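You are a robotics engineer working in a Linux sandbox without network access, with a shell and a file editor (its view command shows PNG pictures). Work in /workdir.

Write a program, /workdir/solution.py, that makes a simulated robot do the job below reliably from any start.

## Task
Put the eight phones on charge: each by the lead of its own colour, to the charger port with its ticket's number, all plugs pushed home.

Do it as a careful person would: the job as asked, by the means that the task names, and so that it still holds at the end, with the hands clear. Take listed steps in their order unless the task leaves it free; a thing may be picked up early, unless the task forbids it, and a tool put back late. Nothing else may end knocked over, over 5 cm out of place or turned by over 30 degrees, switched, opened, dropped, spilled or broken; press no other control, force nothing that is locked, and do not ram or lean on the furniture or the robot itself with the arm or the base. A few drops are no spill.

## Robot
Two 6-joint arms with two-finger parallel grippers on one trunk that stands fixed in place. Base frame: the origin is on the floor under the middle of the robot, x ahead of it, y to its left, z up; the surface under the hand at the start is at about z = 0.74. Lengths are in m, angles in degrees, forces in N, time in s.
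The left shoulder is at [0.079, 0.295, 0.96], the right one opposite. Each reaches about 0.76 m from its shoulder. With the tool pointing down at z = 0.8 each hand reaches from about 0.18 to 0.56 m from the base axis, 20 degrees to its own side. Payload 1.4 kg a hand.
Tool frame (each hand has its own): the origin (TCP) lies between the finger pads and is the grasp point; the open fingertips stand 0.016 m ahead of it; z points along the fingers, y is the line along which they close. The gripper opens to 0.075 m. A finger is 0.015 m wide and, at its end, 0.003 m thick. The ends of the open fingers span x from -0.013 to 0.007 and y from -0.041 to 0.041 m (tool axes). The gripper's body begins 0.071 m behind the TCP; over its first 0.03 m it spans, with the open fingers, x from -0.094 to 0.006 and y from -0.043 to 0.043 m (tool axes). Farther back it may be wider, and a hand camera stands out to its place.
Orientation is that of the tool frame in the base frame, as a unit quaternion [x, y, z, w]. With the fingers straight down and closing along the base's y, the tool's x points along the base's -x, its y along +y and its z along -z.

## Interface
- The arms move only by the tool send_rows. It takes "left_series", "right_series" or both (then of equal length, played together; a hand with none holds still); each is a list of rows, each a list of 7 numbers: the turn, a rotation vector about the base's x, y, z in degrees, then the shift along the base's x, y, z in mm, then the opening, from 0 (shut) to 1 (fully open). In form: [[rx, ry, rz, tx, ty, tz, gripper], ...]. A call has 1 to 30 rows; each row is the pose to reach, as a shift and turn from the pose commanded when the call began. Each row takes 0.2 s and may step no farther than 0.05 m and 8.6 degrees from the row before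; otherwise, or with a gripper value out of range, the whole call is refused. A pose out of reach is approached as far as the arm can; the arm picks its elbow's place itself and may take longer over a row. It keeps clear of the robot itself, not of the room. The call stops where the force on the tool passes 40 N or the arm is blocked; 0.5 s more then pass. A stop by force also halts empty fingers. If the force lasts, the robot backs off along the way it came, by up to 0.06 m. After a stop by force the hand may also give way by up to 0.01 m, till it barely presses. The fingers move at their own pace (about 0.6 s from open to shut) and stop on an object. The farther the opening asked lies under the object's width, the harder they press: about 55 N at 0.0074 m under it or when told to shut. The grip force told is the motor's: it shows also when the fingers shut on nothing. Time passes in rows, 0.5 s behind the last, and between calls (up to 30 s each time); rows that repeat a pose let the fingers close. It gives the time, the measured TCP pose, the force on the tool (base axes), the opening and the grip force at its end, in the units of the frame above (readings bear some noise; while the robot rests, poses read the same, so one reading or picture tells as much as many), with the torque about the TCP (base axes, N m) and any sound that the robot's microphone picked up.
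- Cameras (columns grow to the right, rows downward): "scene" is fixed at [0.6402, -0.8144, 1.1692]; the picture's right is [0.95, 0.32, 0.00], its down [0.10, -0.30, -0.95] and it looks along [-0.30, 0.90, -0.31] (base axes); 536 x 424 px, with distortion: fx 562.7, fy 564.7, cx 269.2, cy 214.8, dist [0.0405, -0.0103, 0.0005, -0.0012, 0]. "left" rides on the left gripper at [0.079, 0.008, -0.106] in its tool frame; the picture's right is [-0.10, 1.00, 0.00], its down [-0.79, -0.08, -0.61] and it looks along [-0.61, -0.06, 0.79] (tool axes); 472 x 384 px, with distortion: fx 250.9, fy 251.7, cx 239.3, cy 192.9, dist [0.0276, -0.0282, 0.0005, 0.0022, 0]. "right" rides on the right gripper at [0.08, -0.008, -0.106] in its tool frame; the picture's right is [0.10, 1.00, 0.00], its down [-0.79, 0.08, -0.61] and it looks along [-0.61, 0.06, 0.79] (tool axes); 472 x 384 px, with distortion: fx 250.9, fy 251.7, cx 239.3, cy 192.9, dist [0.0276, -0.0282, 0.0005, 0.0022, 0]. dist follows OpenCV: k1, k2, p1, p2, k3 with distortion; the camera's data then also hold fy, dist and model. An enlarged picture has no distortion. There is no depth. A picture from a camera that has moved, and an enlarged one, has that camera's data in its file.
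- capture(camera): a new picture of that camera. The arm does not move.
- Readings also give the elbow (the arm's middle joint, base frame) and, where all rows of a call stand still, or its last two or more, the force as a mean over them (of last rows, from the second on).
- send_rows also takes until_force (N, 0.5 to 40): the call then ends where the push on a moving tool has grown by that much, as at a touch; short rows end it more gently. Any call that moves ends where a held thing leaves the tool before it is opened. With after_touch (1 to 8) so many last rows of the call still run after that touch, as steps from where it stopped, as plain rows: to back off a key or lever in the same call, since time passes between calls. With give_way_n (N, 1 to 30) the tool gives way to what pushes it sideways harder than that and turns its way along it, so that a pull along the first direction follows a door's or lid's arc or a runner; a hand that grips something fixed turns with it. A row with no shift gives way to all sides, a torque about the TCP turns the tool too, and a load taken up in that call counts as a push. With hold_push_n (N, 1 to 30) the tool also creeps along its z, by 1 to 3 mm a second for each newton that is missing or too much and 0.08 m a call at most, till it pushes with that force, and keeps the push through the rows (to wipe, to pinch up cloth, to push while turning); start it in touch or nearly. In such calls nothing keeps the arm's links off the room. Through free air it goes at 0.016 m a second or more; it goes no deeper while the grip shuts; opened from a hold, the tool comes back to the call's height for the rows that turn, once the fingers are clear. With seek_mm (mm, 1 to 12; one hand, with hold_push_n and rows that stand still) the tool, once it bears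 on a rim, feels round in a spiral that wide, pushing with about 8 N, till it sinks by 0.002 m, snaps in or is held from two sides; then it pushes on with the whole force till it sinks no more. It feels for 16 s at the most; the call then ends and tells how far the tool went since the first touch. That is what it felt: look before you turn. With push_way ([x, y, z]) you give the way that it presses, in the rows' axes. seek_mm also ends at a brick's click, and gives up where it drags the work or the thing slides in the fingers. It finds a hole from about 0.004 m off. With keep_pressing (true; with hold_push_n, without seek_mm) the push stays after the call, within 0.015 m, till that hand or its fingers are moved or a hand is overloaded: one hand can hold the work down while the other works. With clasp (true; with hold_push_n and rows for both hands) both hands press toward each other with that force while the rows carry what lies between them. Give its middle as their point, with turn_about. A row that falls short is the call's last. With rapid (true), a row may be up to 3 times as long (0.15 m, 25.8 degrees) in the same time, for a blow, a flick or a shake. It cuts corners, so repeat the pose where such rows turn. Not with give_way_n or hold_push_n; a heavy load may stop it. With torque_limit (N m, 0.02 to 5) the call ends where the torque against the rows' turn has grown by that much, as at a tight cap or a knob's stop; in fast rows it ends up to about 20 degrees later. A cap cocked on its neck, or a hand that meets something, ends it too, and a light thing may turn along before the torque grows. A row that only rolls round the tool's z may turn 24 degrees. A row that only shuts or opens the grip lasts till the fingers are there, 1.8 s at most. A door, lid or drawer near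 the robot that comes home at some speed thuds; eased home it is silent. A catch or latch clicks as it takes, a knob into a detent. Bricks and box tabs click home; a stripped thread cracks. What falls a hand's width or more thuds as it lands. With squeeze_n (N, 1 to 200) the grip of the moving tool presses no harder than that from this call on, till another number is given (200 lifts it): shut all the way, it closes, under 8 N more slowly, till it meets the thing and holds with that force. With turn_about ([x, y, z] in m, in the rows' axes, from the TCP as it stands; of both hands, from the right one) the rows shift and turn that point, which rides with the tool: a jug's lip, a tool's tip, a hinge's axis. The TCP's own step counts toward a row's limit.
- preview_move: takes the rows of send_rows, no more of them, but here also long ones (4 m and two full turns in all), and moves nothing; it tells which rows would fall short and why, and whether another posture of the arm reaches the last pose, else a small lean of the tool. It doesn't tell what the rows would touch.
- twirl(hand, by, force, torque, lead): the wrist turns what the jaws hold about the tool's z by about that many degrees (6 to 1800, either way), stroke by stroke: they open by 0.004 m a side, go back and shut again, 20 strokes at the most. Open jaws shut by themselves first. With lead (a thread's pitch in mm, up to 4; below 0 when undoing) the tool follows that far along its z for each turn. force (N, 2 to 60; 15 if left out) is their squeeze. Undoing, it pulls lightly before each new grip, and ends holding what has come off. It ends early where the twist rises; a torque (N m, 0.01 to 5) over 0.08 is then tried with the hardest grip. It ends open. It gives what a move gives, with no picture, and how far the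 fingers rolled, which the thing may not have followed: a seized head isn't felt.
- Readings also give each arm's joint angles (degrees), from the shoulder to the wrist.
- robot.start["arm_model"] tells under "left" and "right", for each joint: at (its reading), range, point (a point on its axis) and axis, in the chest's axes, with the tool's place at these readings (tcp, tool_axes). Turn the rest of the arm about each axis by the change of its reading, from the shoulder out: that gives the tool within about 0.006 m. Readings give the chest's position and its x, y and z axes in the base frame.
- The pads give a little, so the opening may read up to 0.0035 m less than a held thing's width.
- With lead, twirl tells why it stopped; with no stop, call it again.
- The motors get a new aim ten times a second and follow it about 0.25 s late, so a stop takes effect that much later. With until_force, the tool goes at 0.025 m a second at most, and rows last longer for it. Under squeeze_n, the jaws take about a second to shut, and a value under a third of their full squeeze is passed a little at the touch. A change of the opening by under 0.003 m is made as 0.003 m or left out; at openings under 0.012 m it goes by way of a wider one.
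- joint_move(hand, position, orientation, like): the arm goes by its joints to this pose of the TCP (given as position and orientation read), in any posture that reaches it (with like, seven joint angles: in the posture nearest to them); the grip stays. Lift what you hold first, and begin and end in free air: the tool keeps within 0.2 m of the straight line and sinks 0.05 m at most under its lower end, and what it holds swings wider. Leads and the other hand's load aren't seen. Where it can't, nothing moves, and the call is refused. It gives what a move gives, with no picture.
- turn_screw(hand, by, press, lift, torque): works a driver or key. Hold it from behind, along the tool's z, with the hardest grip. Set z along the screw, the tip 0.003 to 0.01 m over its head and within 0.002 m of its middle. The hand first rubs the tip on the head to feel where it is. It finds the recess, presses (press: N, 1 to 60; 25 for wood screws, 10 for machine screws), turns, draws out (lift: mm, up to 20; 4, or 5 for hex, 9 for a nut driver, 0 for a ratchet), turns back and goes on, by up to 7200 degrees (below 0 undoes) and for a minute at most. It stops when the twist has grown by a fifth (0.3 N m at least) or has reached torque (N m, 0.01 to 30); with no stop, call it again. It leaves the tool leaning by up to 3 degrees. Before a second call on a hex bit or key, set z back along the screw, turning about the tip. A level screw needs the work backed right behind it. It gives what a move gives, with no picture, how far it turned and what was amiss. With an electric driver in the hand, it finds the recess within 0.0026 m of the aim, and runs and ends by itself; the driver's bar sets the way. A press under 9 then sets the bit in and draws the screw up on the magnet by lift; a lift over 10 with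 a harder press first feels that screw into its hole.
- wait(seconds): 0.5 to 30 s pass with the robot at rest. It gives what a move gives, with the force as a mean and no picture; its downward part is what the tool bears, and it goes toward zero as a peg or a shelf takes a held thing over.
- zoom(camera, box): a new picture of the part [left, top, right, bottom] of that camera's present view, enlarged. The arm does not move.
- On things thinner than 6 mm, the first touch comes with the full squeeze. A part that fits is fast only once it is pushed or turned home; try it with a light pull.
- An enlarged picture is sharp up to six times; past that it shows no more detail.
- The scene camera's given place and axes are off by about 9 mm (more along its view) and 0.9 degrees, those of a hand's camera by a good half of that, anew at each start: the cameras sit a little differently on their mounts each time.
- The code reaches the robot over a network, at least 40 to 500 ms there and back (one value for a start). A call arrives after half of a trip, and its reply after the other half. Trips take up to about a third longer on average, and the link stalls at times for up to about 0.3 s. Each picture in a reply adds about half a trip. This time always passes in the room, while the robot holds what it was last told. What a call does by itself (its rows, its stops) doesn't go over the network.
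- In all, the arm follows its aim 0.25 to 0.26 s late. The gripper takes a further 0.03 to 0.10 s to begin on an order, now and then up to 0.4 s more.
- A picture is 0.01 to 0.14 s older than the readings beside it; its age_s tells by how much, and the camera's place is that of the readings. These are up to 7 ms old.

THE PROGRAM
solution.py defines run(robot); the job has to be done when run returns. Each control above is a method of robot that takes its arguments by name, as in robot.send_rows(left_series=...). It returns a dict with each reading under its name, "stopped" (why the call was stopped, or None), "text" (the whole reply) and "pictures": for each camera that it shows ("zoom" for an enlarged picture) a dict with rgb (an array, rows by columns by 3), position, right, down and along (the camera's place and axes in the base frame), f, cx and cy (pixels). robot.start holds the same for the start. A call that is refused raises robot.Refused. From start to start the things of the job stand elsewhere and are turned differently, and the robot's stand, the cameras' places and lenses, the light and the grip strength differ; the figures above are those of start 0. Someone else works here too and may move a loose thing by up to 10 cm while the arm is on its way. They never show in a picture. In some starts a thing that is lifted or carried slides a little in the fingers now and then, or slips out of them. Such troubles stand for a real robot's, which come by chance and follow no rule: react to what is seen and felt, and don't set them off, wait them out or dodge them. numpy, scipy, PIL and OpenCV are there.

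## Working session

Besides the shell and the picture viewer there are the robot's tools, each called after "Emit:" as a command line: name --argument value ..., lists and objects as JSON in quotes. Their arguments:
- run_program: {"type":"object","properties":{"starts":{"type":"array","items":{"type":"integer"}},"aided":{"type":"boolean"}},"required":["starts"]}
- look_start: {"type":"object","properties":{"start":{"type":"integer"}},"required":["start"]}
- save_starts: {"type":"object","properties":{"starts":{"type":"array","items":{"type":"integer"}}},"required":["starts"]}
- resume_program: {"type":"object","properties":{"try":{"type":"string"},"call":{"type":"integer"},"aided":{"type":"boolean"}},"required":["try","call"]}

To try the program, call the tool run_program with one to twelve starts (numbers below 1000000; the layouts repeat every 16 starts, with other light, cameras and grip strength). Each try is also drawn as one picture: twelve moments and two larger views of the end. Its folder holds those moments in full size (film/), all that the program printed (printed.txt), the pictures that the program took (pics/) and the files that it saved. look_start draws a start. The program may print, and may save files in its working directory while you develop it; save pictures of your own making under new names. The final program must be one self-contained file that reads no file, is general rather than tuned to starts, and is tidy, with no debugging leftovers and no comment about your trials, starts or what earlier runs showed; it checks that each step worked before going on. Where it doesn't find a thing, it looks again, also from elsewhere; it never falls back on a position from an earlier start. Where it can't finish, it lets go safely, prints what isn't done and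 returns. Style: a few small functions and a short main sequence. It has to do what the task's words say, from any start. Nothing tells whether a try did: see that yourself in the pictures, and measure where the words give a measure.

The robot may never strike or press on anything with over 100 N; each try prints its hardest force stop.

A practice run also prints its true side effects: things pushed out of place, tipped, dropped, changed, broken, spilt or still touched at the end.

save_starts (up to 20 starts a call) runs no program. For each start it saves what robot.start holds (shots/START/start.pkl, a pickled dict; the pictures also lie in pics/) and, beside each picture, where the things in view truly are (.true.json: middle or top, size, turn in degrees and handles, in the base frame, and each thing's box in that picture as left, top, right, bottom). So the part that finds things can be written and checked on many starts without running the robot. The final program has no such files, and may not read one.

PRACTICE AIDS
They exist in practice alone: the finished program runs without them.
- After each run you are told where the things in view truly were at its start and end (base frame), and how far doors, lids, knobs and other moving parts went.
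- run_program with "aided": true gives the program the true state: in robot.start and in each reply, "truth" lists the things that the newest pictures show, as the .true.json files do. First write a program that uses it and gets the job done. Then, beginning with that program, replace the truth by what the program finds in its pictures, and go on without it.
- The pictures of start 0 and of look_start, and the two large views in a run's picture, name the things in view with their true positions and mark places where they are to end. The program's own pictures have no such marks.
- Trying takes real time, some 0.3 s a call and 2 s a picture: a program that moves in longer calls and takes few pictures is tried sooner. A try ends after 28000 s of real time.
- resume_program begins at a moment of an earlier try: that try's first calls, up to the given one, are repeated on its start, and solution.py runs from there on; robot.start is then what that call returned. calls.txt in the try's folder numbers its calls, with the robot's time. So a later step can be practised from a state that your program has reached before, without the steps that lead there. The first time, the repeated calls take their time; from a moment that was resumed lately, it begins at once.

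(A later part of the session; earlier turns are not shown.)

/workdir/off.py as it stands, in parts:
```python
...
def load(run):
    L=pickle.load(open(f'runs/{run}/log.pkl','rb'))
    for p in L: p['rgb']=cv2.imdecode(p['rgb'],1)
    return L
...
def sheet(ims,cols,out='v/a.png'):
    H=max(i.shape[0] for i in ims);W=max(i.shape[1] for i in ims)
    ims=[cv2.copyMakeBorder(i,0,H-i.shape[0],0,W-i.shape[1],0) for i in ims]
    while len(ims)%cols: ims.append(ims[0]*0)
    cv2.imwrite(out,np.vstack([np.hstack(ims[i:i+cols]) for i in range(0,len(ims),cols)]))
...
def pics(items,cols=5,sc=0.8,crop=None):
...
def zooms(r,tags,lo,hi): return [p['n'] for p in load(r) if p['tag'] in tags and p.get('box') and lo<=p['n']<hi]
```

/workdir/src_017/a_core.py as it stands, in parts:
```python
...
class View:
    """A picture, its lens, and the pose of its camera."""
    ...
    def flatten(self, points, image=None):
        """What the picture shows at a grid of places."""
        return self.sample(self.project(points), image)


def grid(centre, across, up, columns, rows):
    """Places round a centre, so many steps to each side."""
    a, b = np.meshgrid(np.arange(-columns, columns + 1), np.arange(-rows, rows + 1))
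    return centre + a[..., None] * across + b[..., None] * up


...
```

```bash
cd /workdir; python3 summ.py 017_start39 | cut -c1-260
```

```text
## 017_start39
[41] bluS>bluW S.87 H1.0 L.96 w11.7 PUT(-98,274,-27,r0)
 bluW [82] redS>redW S.83 H1.0 L1.0 w11.7 PUT(-57,182,9,r0)
[96] redS>redW S.85 H1.0 L1.0 w11.7 PUT(-57,193,15,r0)
[110] redS>redW S.83 H.88 L1.0 w11.7 PUT(-57,193,14,r0)
[124] redS>redW S.83 H1.0 L.99 w11.7 PUT(-97,203,13,r0)
[138] redW S.76 C1.0 H.97 L.91 dn[1.4,-0.2,3.7] w15.6 h.98 h.82 P17!
 pinW [196] purS>purW S.86 H1.0 L1.0 w11.7 PUT(-107,-27,75,r0)
 purW oraW purS oraS (bluS>redS:1.0) [329] yelW:0.6 S.89 <BACK bluS True> H1.0 L1.0 w11.7 PUT(-47,237,-15,r0)
 (bluS>redS:1.0) [346] yelW:0.6 S.89 <BACK bluS True> H1.0 L1.0 w11.7 PUT(-48,225,-24,r0)
 (bluS>redS:1.0) [362] yelW:0.6 S.88 <BACK bluS True> H1.0 L1.0 w11.7 PUT(-49,224,-29,r0)
[378] redS S.86 G30/0/0.042 H1.0 L1.0 w1.0 PUT(-47,192,8,r0)
 redS:0.3 (yelW:0.6) [422] whiW:1.6 S.71 C.77^-4 H.73 L.78~2 dn[-1.4,1.2,3.7] w15.6 h.73 h.81 P26[9.2,-3.5,1.7] h.72 PUT(-129,-156,-30,r0) <it sits badly in the fingers>
[463] whiW:1.9 S.82 C1.0
 yelW:0.6 yelS [525] greW S.74 C.91 H.71 L.91~19 w15.6 h.88 h.9 P20!
[556] bluS S.67 C.83~7
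[556] greS>bluS:1.0 S.89 H1.0 L.85 w11.7 PUT(-111,113,95,r0)
[574] bluS S.67 C.82~5 H.58 L.89 w11.7 h.69 h.89 P20!
[605] whiW:1.9 S.8 C.87 G10/0/0.018 H.9 L.83 w15.8 PUT(-110,-117,90,r0)
[621] whiW:2.2 S.79 C.62 G10/0/0.018 H.93 L.9 w16.2 PUT(-80,-117,90,r0)
[636] whiW:2.5 S.72 C.75 H.74 L.71 w15.6 h.58 h.53 P26[0.0,-4.8,1.4] h.53 P26[-0.8,-5.1,3.2] h.57 P26[-0.3,-6.0,3.8] PUT(-77,-117,15,r0)
[707] whiW:2.8 S.76 C.81 G0/0/0.018 H.91 L.81 w16.0 PUT(-60,-77,90,r0)
[722] whiW:3.1 S.71 C.76 G10/0/0.018 H1.0 L.77 w16.0 PUT(-60,-87,90,r0)
[737] whiW:3.4 S.75 C.55 S.73 C.39 S.66 C.73 G10/0/0.018 H.94 L.77 w15.8 PUT(-60,-97,90,r0)
[760] whiW:3.7 S.75 C.62 G10/0/0.018 H.94 L.71 w16.2 PUT(-60,-97,90,r0)
[775] pinS>greS:4.0 S.85 H1.0 L.99 w11.7 PUT(-54,81,60,r0) <[791] ['heard: pop, pop']>
INSPECT 0.5 0.1 0.5 0.2 0.3 0.5 <greW MISSING 0.23 d-0.5 y-0.4> <pinW MISSING 0.22 d-0.8 y0.4> 0.7 0.7 0.8 0.6
[815] pinW S.81 H.84 L.71~28 dn[0.9,1.0,2.6] w11.7 PUT(-56,132,70,r0)
 pinW:1.9 (pinS>greW:1.1) [859] greW S.71 C.23 <it wasn't found>
[878] greW:0.4 S.47 C.19~13 <it wasn't found>
[894] greW:0.7 <it wasn't found>
[910] greW:1.0 <it wasn't found>
[926] greW:1.3 <it wasn't found>
[942] greW:1.6 <it wasn't found>
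[958] greW:1.9 <it wasn't found>
[974] greW:2.2 <it wasn't found>
[990] greW:2.5 <it wasn't found>
[1006] greW:2.8 <it wasn't found>
[1022] greW:3.1 <it wasn't found>
[1038] greW:3.4 <it wasn't found>
[1054] greW:3.7 <it wasn't found>
[1070] greW:4.0 <it wasn't found>
[1086] whiW>pinS:4.0 S.73 C.79 G10/0/0.018 H.91 L.94 w16.0 PUT(-110,-97,90,r0)
 pinS:3.0 [1131] whiW:2.5 S.74 C.68 H.82 L.84 w16.0 h.62 h.68 P26[1.3,-2.2,1.4] h.41 PUT(-47,-150,0,r0) <it sits badly in the fingers>
[1168] whiW:2.8 S.75 C.78~8^5 H.81 L.78 w16.0 PUT(-47,-137,15,r0)
[1183] whiW:3.1 S.77 C.78~6^4 H.82 L.79 w15.8 PUT(-47,-137,13,r0)
[1198] whiW:3.4 S.73 C.17 S.72 C.67 H.66 L.69 w15.6 h.67 h.55 P26[1.1,-5.2,3.1] h.7 P22!
[1248] greS>whiS:4.0 S.63 C.1~17 S.45 C.14~10 S.42 C.11~17 S.87
[1248] greW:4.3 S.81 C.98 H.74 L.72 w11.7 PUT(-67,93,75,r0)
[1272] greW:4.6 S.76 C.17 S.67 C.18~10 S.8 C.8 H.63 L.5~12^5 w11.7 PUT(-58,93,83,r0)
[1294] greS>whiS:5.5 S.66 C.49~10 S.45 C.21~11 S.42 C.36 S.88
[1294] whiS:3.0 S.85 G0/0/0.018 H.81~5^7 L.78 dn[-0.6,-0.8,2.8] w13.9 PUT(-84,-167,-141,r0)
[1317] whiS:3.3 S.86 C.82 G0/0/0.018 H.3~16 <it has moved>
[1327] whiS:3.6 S.86 C.79 G0/0/0.018 H.33~22 <it has moved>
[1337] whiS:3.9 S.85 C.82 G0/0/0.018 H.32~21 <it has moved>
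[1347] whiS:4.2 S.85 C.82 G0/0/0.018 H.32~19 <it has moved>
[1357] whiS:4.5 S.86 C.81 G0/0/0.018 H.33~22 <it has moved>
[1367] whiS:4.8 S.85 C.81 G0/0/0.018 H.41~9 L.37~15 dn[2.4,-0.5,4.5] w0.0
[1383] whiS:5.1 S.83 C.81 G0/0/0.018 H.32~21 <it has moved>
[1393] whiS:5.4 S.83 C.8 G0/0/0.018 H.65^5 L.38~21^-5 w13.9 PUT(-51,-101,45,r0) <out of reach>
[1409] whiS:5.7 S.82 C.79 G0/0/0.018 H.7^3 L.65~5^6 [1424]short [1425]short dn[-0.1,-2.8,4.9] w0.0
[1426] whiS:6.0 [1428]short S.76 C.82 H.64^6 L.91 w13.9 PUT(-67,-193,-15,r0)
[1443] whiS:6.3 S.8 C.7 G0/180/0.008 H.75^6 L.74 w7.3 PUT(-60,-203,-90,r1)
[1459] whiS:6.6 S.83 C.8 G0/180/0.008 H.75^4 L.76 w13.8 PUT(-60,-193,-90,r0)
[1474] whiS:6.9 S.86 C.9 G0/180/0.008 H.77^3 L.75 w12.1 PUT(-60,-193,-90,r0)
[1489] whiS:7.2 S.86 C.86 G0/180/0.008 H.65 L.74~2 w12.1 PUT(-60,-193,-90,r0)
[1505] whiS:7.5 S.88 C.9 G0/180/0.008 H.76 L.8 w12.1 PUT(-60,-193,-90,r0)
INSPECT 0.5 0.1 0.5 0.2 0.2 0.3 0.2 0.5 -1.1 0.7 0.7 0.8 0.7
```

```bash
cd /workdir; cat >> off.py <<'E'
def topdown(r,lo=0,hi=9999,cols=4,step=1,half=230,ns=None,sc=1):
    ims=[];last=-99
    for p in load(r):
        if p['tag'] in('table','over','end') and not p.get('box') and lo<=p['n']<hi and (p['n']>last+6 or p['tag']!='table') and (ns is None or p['n'] in ns):
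            last=p['n']; v=View(p,p['place']); g=grid(np.array([-0.085,v.place[1,3],0.003]),-Y*0.001/sc,-X*0.001/sc,int(half*sc),int(110*sc))
            im=v.flatten(g)[...,::-1]; im=(im*min(255/np.percentile(im,99),2)).clip(0,255).astype(np.uint8).copy()
            cv2.putText(im,f"{r[9:]} {p['n']} y{v.place[1,3]*1000:.0f}",(3,im.shape[0]-5),0,.45,(0,255,255)); ims.append(im)
    sheet(ims[::step],cols)
E
python3 -c "
from off import *
topdown('017_start39',0,900,5,1,190)"
```

```text
(no output)
```

View /workdir/v/a.png

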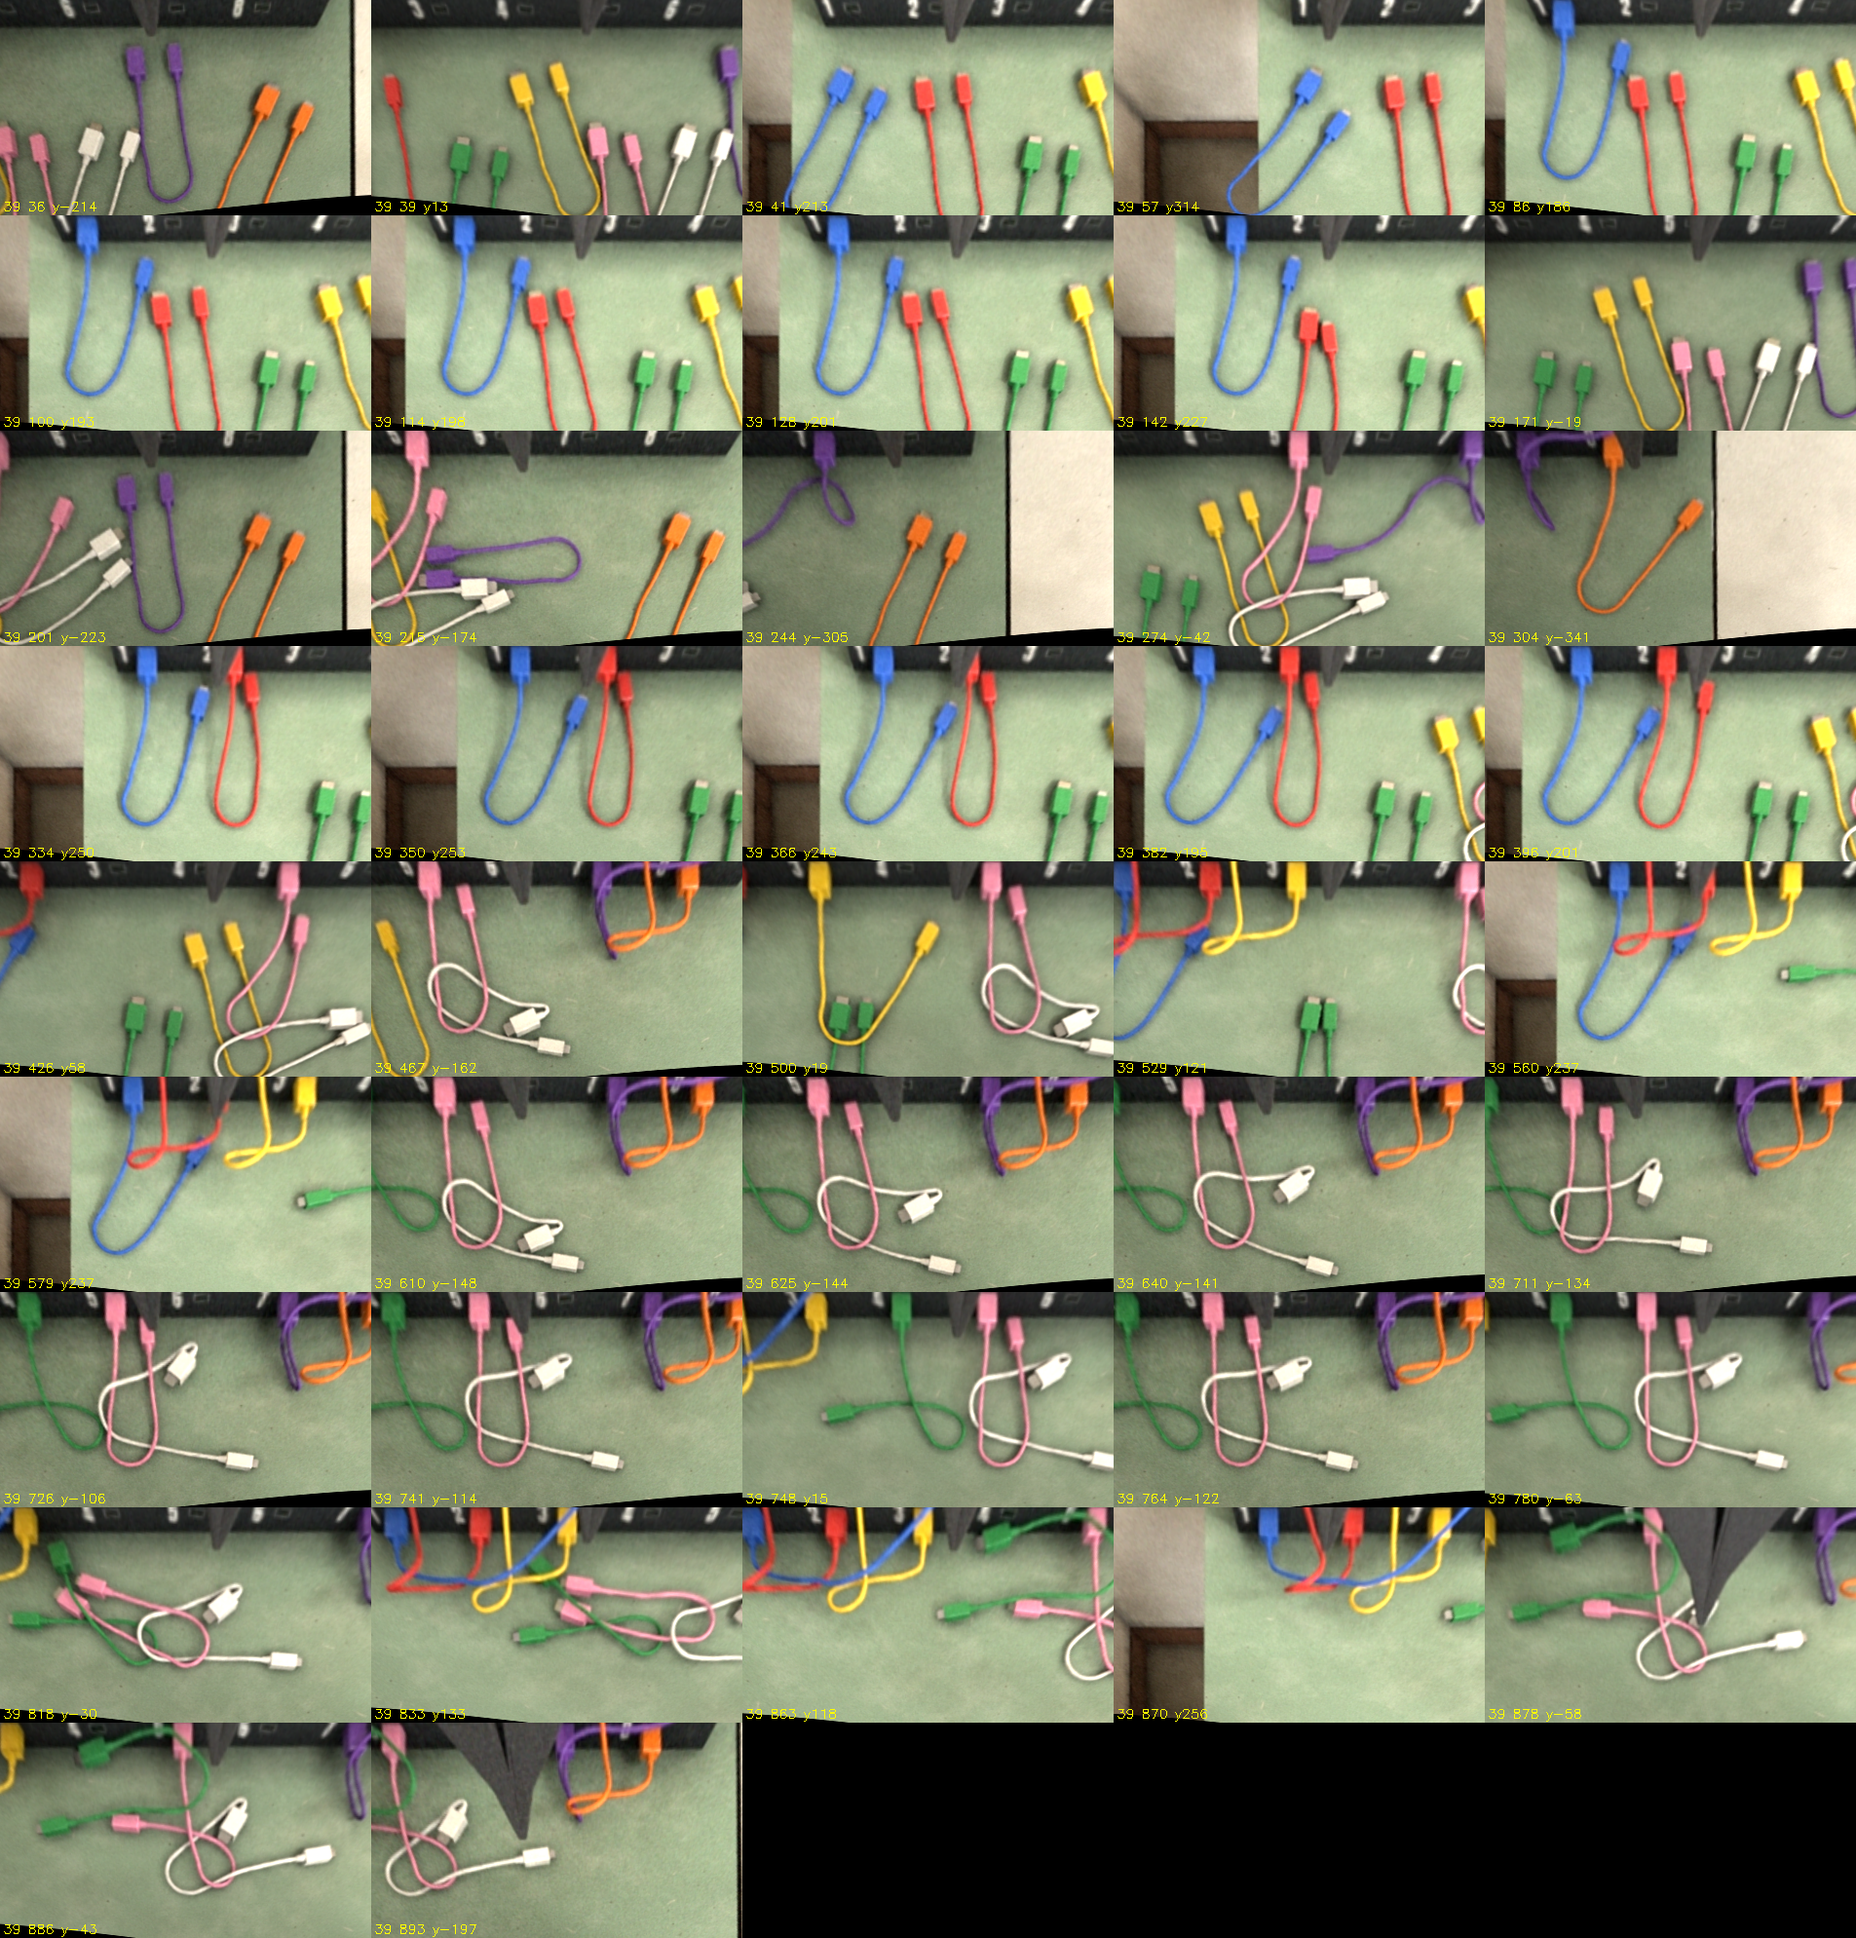

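```bash
cd /workdir; python3 -c "
from off import *
topdown('017_start41',0,1200,6,1,170,sc=0.9)"
```

```text
(no output)
```

View /workdir/v/a.png

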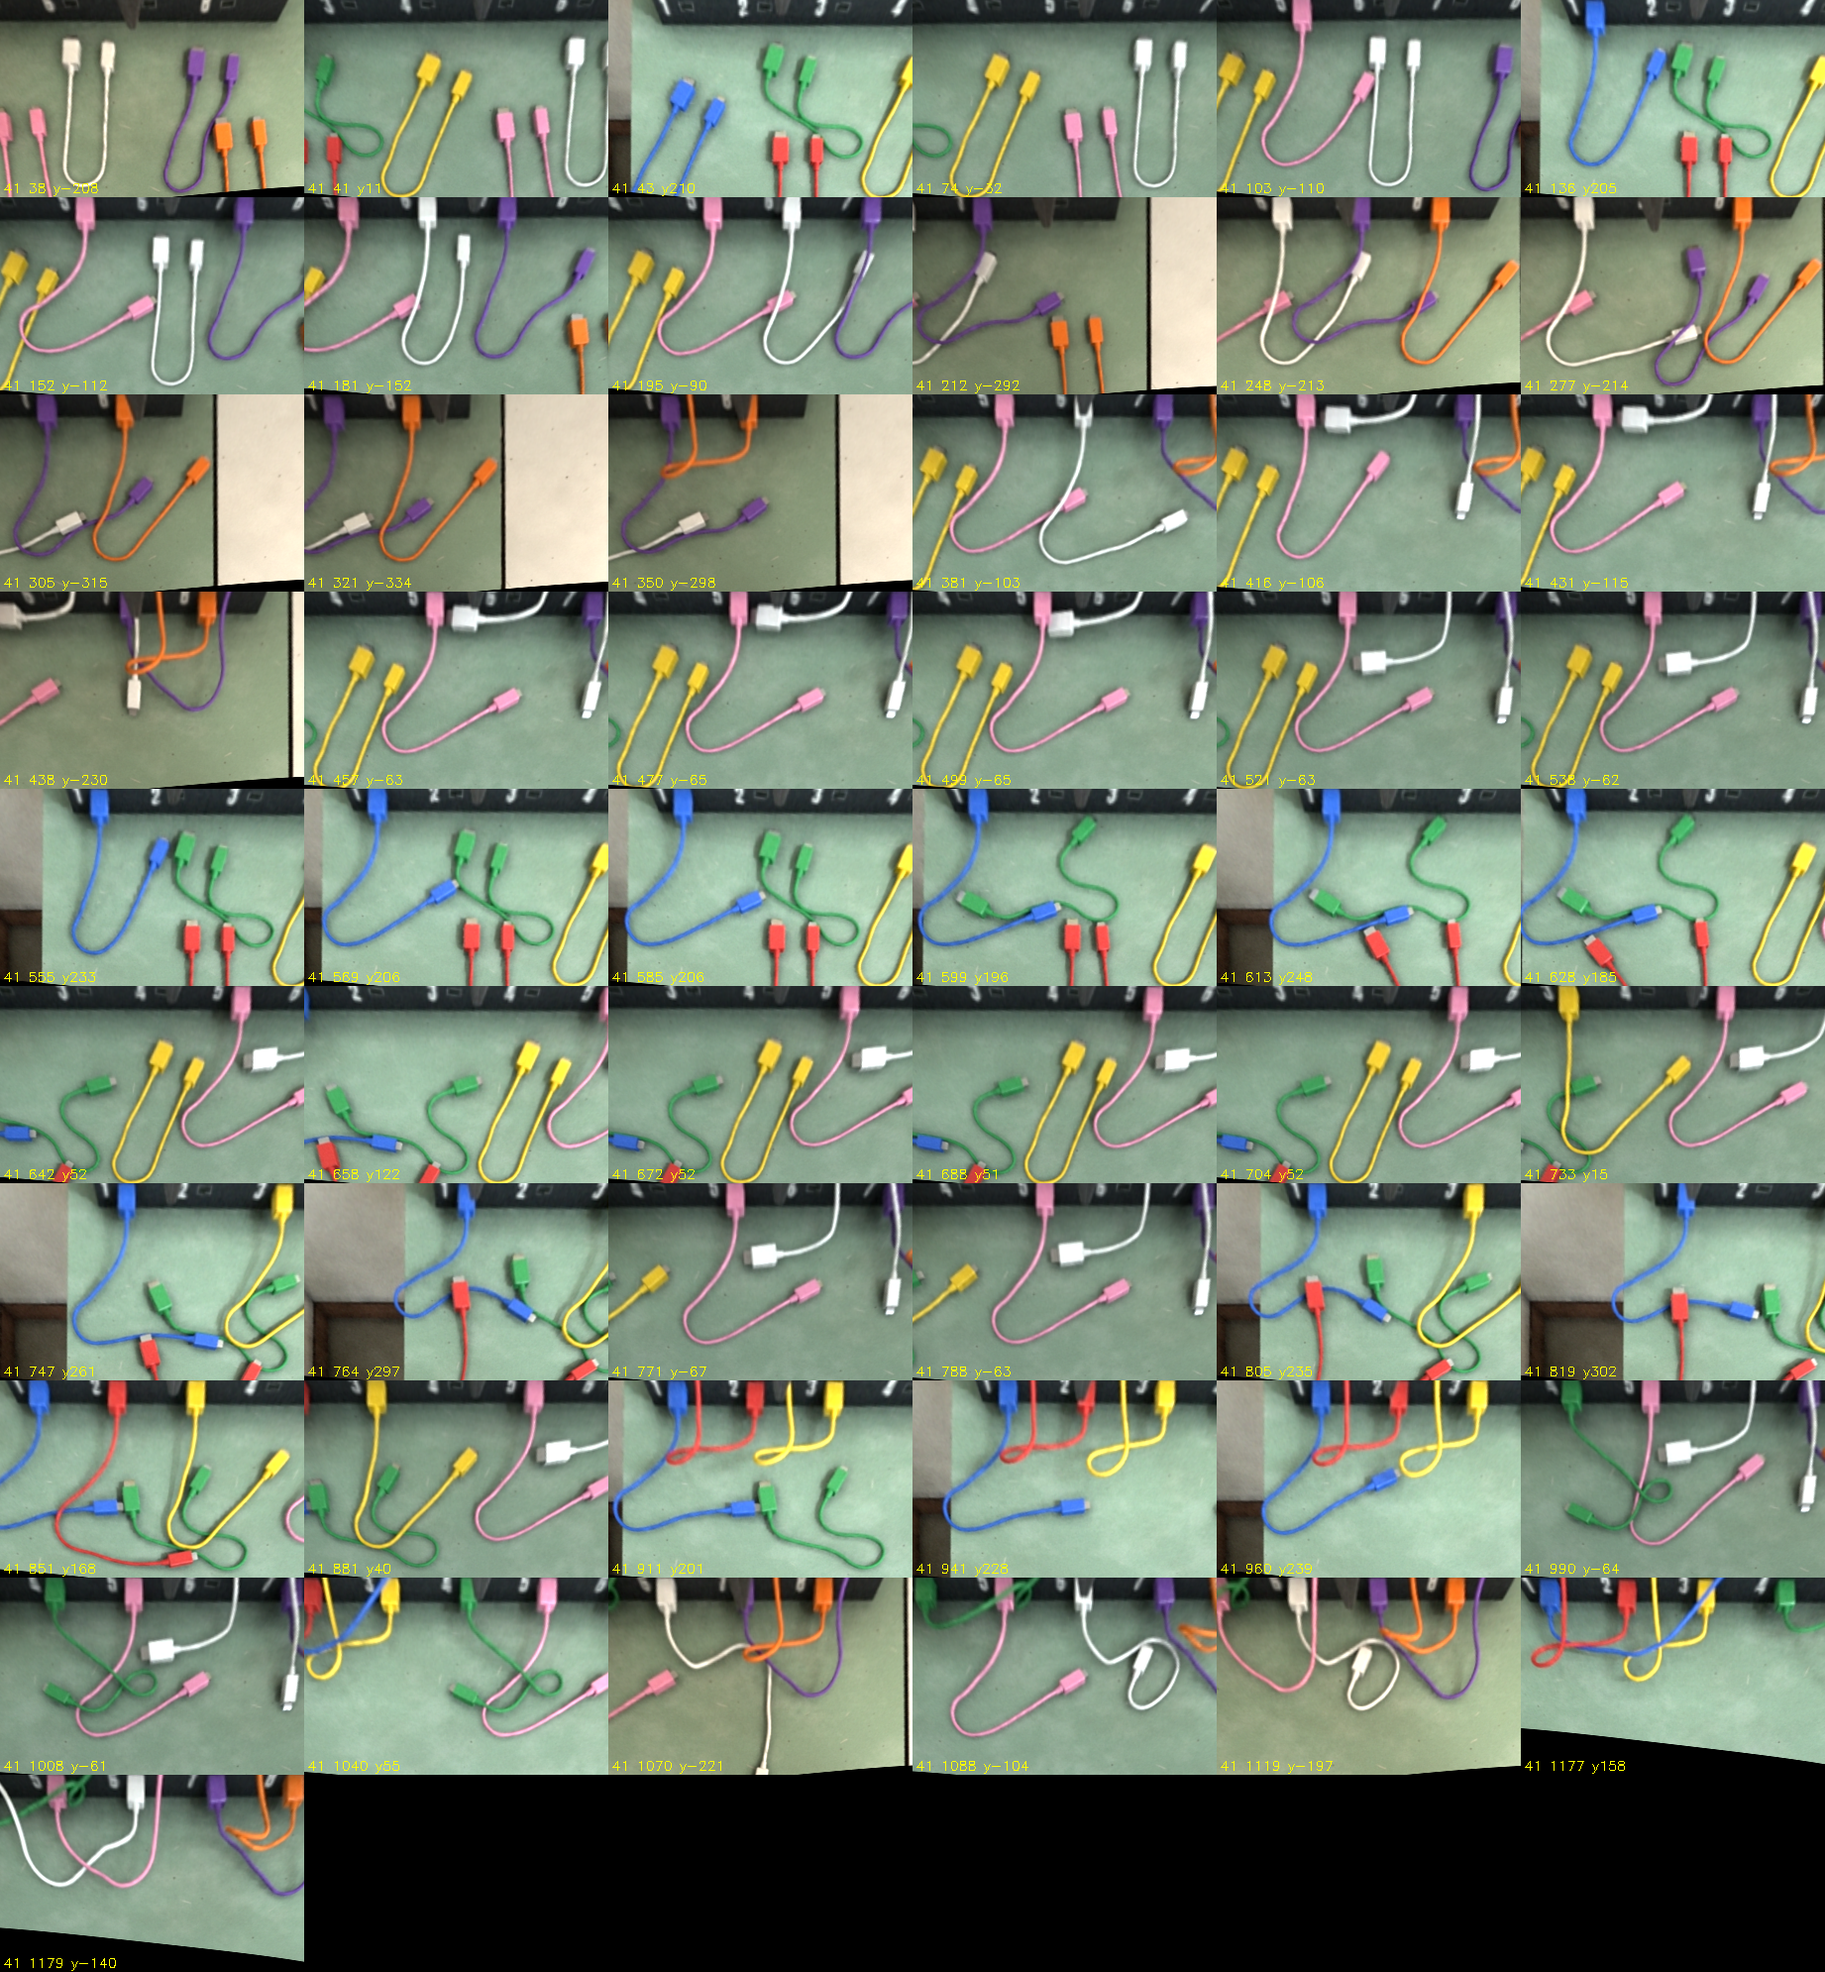

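```bash
cd /workdir; python3 -c "
from off import *
topdown('017_start33',0,540,6,1,170,sc=0.9); a=cv2.imread('v/a.png')
topdown('017_start33',860,1100,6,1,170,sc=0.9); b=cv2.imread('v/a.png')
cv2.imwrite('v/a.png',np.vstack([a,b]))"
```

```text
(no output)
```

View /workdir/v/a.png

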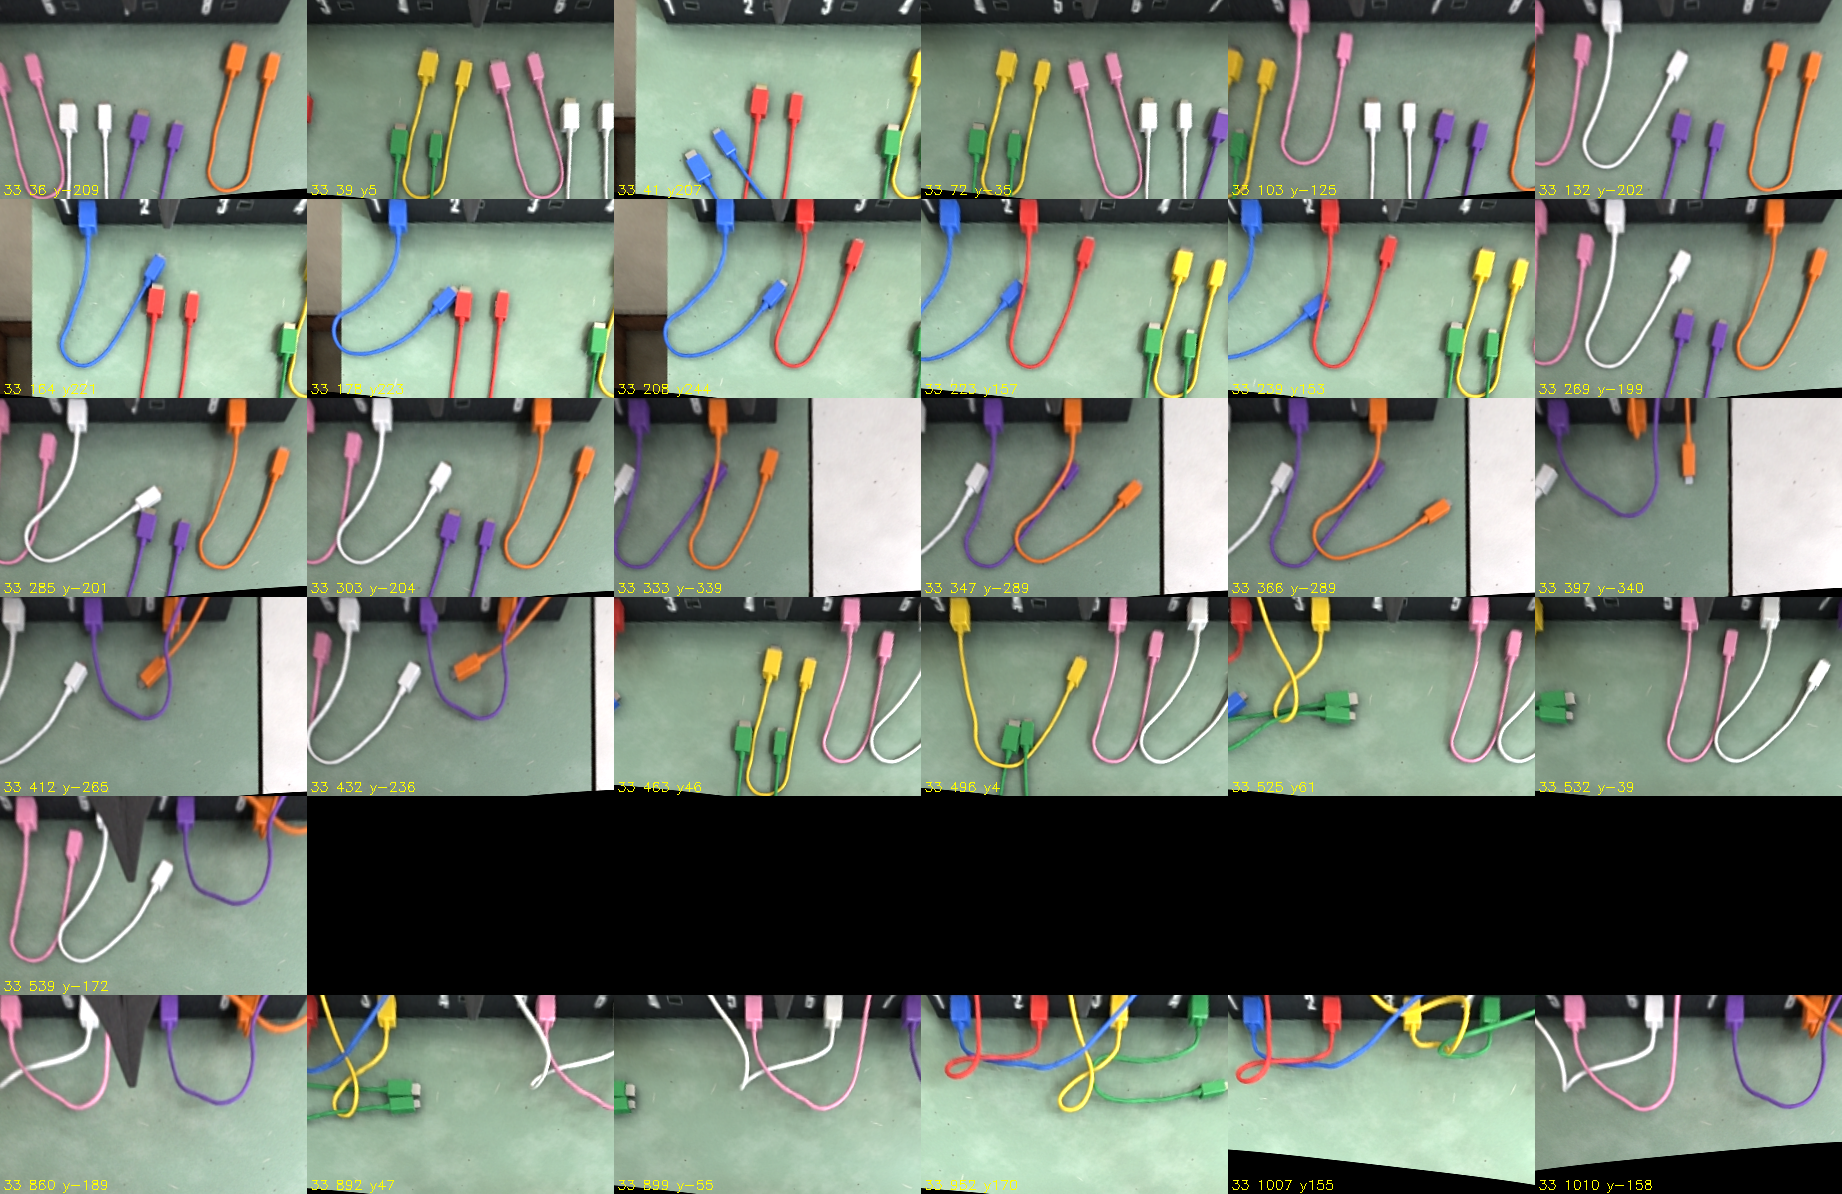

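```bash
cd /workdir; cat lay.py; ls shots/0 shots/0/pics; python3 -c "import mujoco" 2>&1 | tail -1; which gcc cc g++ clang; python3 -c "import numba" 2>&1 | tail -1
```

```text
import json,glob,numpy as np,cv2
COL=dict(red=(0,0,220),yellow=(0,210,230),blue=(230,90,0),white=(255,255,255),green=(0,150,0),pink=(190,140,255),orange=(0,130,255),purple=(170,40,130))
def things(s):
    T={}
    for c in ('scene','left','right'):
        d=json.load(open(f'shots/{s}/pics/000_{c}.true.json'))
        for t in d['things']: T[t['name']]=t
    return T
if __name__=='__main__':
  ims=[]
  for s in range(16):
    T=things(s); im=np.full((220,470,3),(100,120,100),np.uint8)
    def px(p): return (int((0.62-p[1])*500*0.98),int((0.58-p[0])*500))
    cv2.line(im,px((0.25,1)),px((0.25,-1)),(0,0,0),1); cv2.line(im,px((0.6,0)),px((0.1,0)),(60,60,60),1)
    for c,col in COL.items():
        L=T.get(c+' charging lead')
        for k,w in (('wide',7),('slim',4)):
            t=T.get(f'{c} {k} plug')
            if not t: continue
            y=np.radians(t['yaw']+90); d=np.array([np.cos(y),np.sin(y)]); p=np.array(t['centre'][:2])
            cv2.line(im,px(p-d*0.14),px(p),col,1,cv2.LINE_AA); cv2.line(im,px(p-d*0.01),px(p+d*0.013),col,w)
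    cv2.putText(im,str(s),(3,15),0,.5,(0,255,255)); ims.append(cv2.copyMakeBorder(im,1,1,1,1,0))
  cv2.imwrite('v/a.png',np.vstack([np.hstack(ims[i:i+4]) for i in range(0,16,4)]))
shots/0:
pics
start.pkl

shots/0/pics:
000_left.json
000_left.png
000_left.true.json
000_right.json
000_right.png
000_right.true.json
000_scene.json
000_scene.png
000_scene.true.json
ModuleNotFoundError: No module named 'numba'which: no gcc in (/usr/local/sbin:/usr/local/bin:/usr/sbin:/usr/bin:/sbin:/bin)
which: no cc in (/usr/local/sbin:/usr/local/bin:/usr/sbin:/usr/bin:/sbin:/bin)
which: no g++ in (/usr/local/sbin:/usr/local/bin:/usr/sbin:/usr/bin:/sbin:/bin)
which: no clang in (/usr/local/sbin:/usr/local/bin:/usr/sbin:/usr/bin:/sbin:/bin)
```

```bash
cd /workdir; python3 -c "import mujoco; print(mujoco.__version__)"; python3 - <<'E'
from off import *
ims=[]
for s in range(16):
    st=pickle.load(open(f'shots/{s}/start.pkl','rb')); p=st['pictures']['scene']
    Rm=np.array([p[k] for k in('right','down','along')]).T; P=np.eye(4); P[:3,:3]=Rm; P[:3,3]=p['position']
    import json; T={t['name']:t for c in('scene','left','right') for t in json.load(open(f'shots/{s}/pics/000_{c}.true.json'))['things']}
    print(s,' '.join(f"{c[:3]}{(T[c+' charging lead']['centre'][2]-0.74)*1000:.0f}" for c in 'blue red green yellow pink white purple orange'.split() if c+' charging lead' in T and T[c+' charging lead']['centre'][2]>0.7425))
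E
python3 lay.py
```

```text
3.10.0
0 red3
1 blu4 gre3
2 
3 red3
4 yel3
5 
6 gre4
7 pin4 whi4
8 yel5
9 
10 
11 
12 gre3
13 yel3
14 blu4 red3
15 gre3
```

View /workdir/v/a.png

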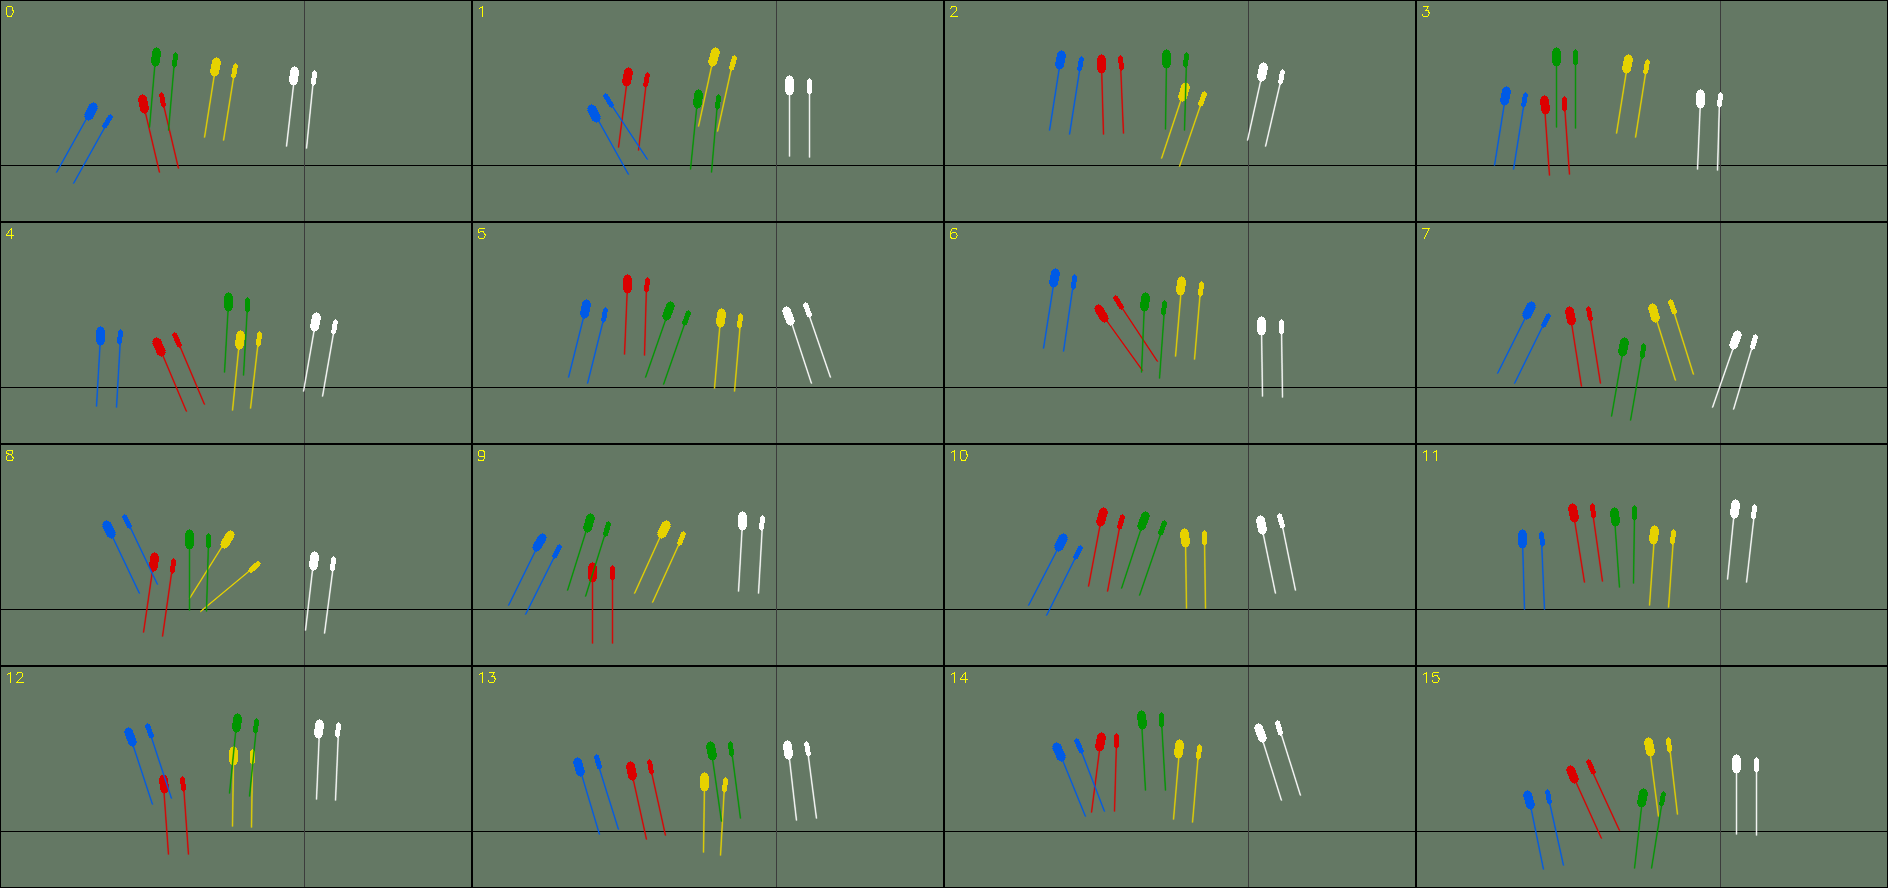

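```bash
cd /workdir; python3 -c "
from off import *
r='017_start39'
ns=zooms(r,('hover','low','shut','far'),422,463)+zooms(r,('shut','far'),636,707)+zooms(r,('shut','far'),1131,1168)+zooms(r,('shut','far'),1198,1248)
pics([(r,ns)],5,0.8)"; awk '/checkpoint 422/,/checkpoint 463/' runs/017_start39/notes.txt | cut -c1-110; awk '/checkpoint 636/,/checkpoint 707/' runs/017_start39/notes.txt | grep -v 'push [0259] ' | grep -v 'push 2[024]'| cut -c1-110 | head -30
```

```text
== checkpoint 422 next
PLUG yellow wide 0 t 694.1 False yelW 0.6
 search 0.88 [0.0, 0.0, 20.0] [-55.8, 51.1, 4.8]
PLUG white wide 0 t 699.8 False whiW 1.6
 search 0.71 [64.3, 76.6, 76.6] [-139.3, -88.0, 8.5]
  see check 0.77 [-0.2, 0.2, 94.2] [-137.9, -87.3, 4.7] moved [0.0, 0.6, -3.7]
 grip right 30 0 0.019
  see hover 0.73 [-2.4, 1.6, 94.1] [-138.6, -85.4, 4.2] moved [-0.7, 1.9, -0.0]
  see low 0.78 [-0.4, 1.3, 93.8] [-138.3, -87.4, 5.4] moved [0.2, -2.0, 0.9]
  down [0.1, 0.3, 0.1] [-1.4, 1.2, 3.7] True
  width 0.0156 52.8
  held 0.73 [1.4, -0.7, 1.4] [-0.3, 0.0, -0.0] tip [-16.3, 0.1, 3.0]
  held 0.81 [-0.3, 0.1, 0.7] [-0.2, 0.2, 0.0] tip [-16.1, 0.1, 3.0]
  near [-0.7, 0.9, 0.5] [-25.4, -2.7, -2.3]
  near [-1.2, 1.9, 0.3] [-20.6, -5.1, -4.0]
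  push 0 [-12.6, -1.8, -1.5] [-2.6, -1.3, -0.5] False
  push 2 [-7.3, -1.9, 0.7] [-6.1, -2.8, 0.4] False
  push 5 [-6.2, -2.4, 1.0] [-9.0, -0.9, 2.8] False
  push 9 [-5.3, -1.8, 0.7] [-14.6, -3.0, 3.7] False
  push 13 [-3.5, -2.5, -1.2] [-17.7, -1.8, 2.2] False
  push 17 [-2.5, -3.1, -1.8] [-21.3, -2.9, 0.2] False
  push 20 [1.1, -3.8, -1.3] [-18.9, 1.5, -1.3] False
  push 22 [7.5, -3.6, -0.1] [-18.4, 1.8, 0.5] False
  push 24 [8.4, -3.1, 1.0] [-21.8, -0.5, 0.4] False
  push 26 [9.2, -3.5, 1.7] [-22.6, 1.4, 0.7] False
  pulled [-32.9, 7.1, 1.1] [1.9 0.9 0.3]
  held 0.72 [0.0, 12.1, -0.1] [-9.5, 0.2, -2.5] tip [-7.5, -0.1, 3.8]
 putdown [0.0, 0.0, -30.0] [-128.7, -156.5, 4.8] 0
 TROUBLE it sits badly in the fingers
== checkpoint 463 next
== checkpoint 636 next
PLUG white wide 3 t 1061.8 False whiW 2.5
 search 0.72 [0.0, 0.0, 130.0] [-96.4, -127.9, 4.8]
  see check 0.75 [0.1, 0.2, -54.2] [-81.6, -146.6, 4.7] moved [-1.2, 1.8, 0.0]
 grip right 30 0 0.019
  see hover 0.74 [2.6, 3.5, -53.0] [-82.0, -146.4, 4.8] moved [-0.6, -0.0, 0.9]
  see low 0.71 [7.5, -1.1, -53.1] [-82.1, -146.4, 5.2] moved [-0.0, 0.0, 0.0]
  down [-0.1, -0.1, 0.1] [0.1, 0.9, 0.5] True
  width 0.0156 53.5
  held 0.58 [-3.1, -2.8, 0.3] [-1.1, 1.5, 1.1] tip [-16.9, 0.1, -1.2]
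  held 0.53 [-0.1, -7.8, -1.1] [0.2, -0.4, 2.6] tip [-17.4, 0.1, -1.4]
  near [0.5, -0.4, 0.3] [-19.8, 0.2, -1.0]
  near [0.1, 0.6, -0.0] [-14.6, 0.6, -2.3]
  push 13 [-4.4, -3.3, 0.1] [-13.7, 0.8, 0.8] False
  push 17 [-3.3, -4.4, -0.5] [-19.3, -0.6, 0.8] False
  push 26 [0.0, -4.8, 1.4] [-26.9, -2.2, 1.0] False
  pulled [-34.3, 2.7, -0.7] [ 2.2  1.1 -0.7]
  held 0.53 [0.3, 2.3, -0.4] [-0.4, -0.3, -0.5] tip [-16.9, 0.3, -1.6]
  near [0.2, -0.2, 0.3] [-21.2, 2.2, 1.1]
  near [0.1, 0.0, 0.2] [-13.2, -0.5, -0.1]
  push 13 [-5.3, -3.9, 0.8] [-12.8, 0.3, 0.8] False
  push 17 [-3.4, -5.3, 1.3] [-17.4, 0.9, 2.5] False
  push 26 [-0.8, -5.1, 3.2] [-21.8, 1.0, -0.3] False
  pulled [-33.9, 1.7, 0.7] [ 1.3  0.7 -0.5]
  held 0.57 [-0.5, 0.3, -0.1] [-0.2, -0.0, -0.0] tip [-16.7, 0.3, -1.7]
  near [0.2, -0.5, -0.2] [-22.1, 2.6, 3.5]
  near [0.2, 0.5, 0.3] [-14.1, 0.7, -0.4]
  push 13 [-4.5, -4.2, 2.0] [-13.5, 0.2, 1.3] False
  push 17 [-3.4, -4.8, 2.5] [-18.0, -0.5, -0.4] False
  push 26 [-0.3, -6.0, 3.8] [-21.6, 3.8, 1.9] False
```

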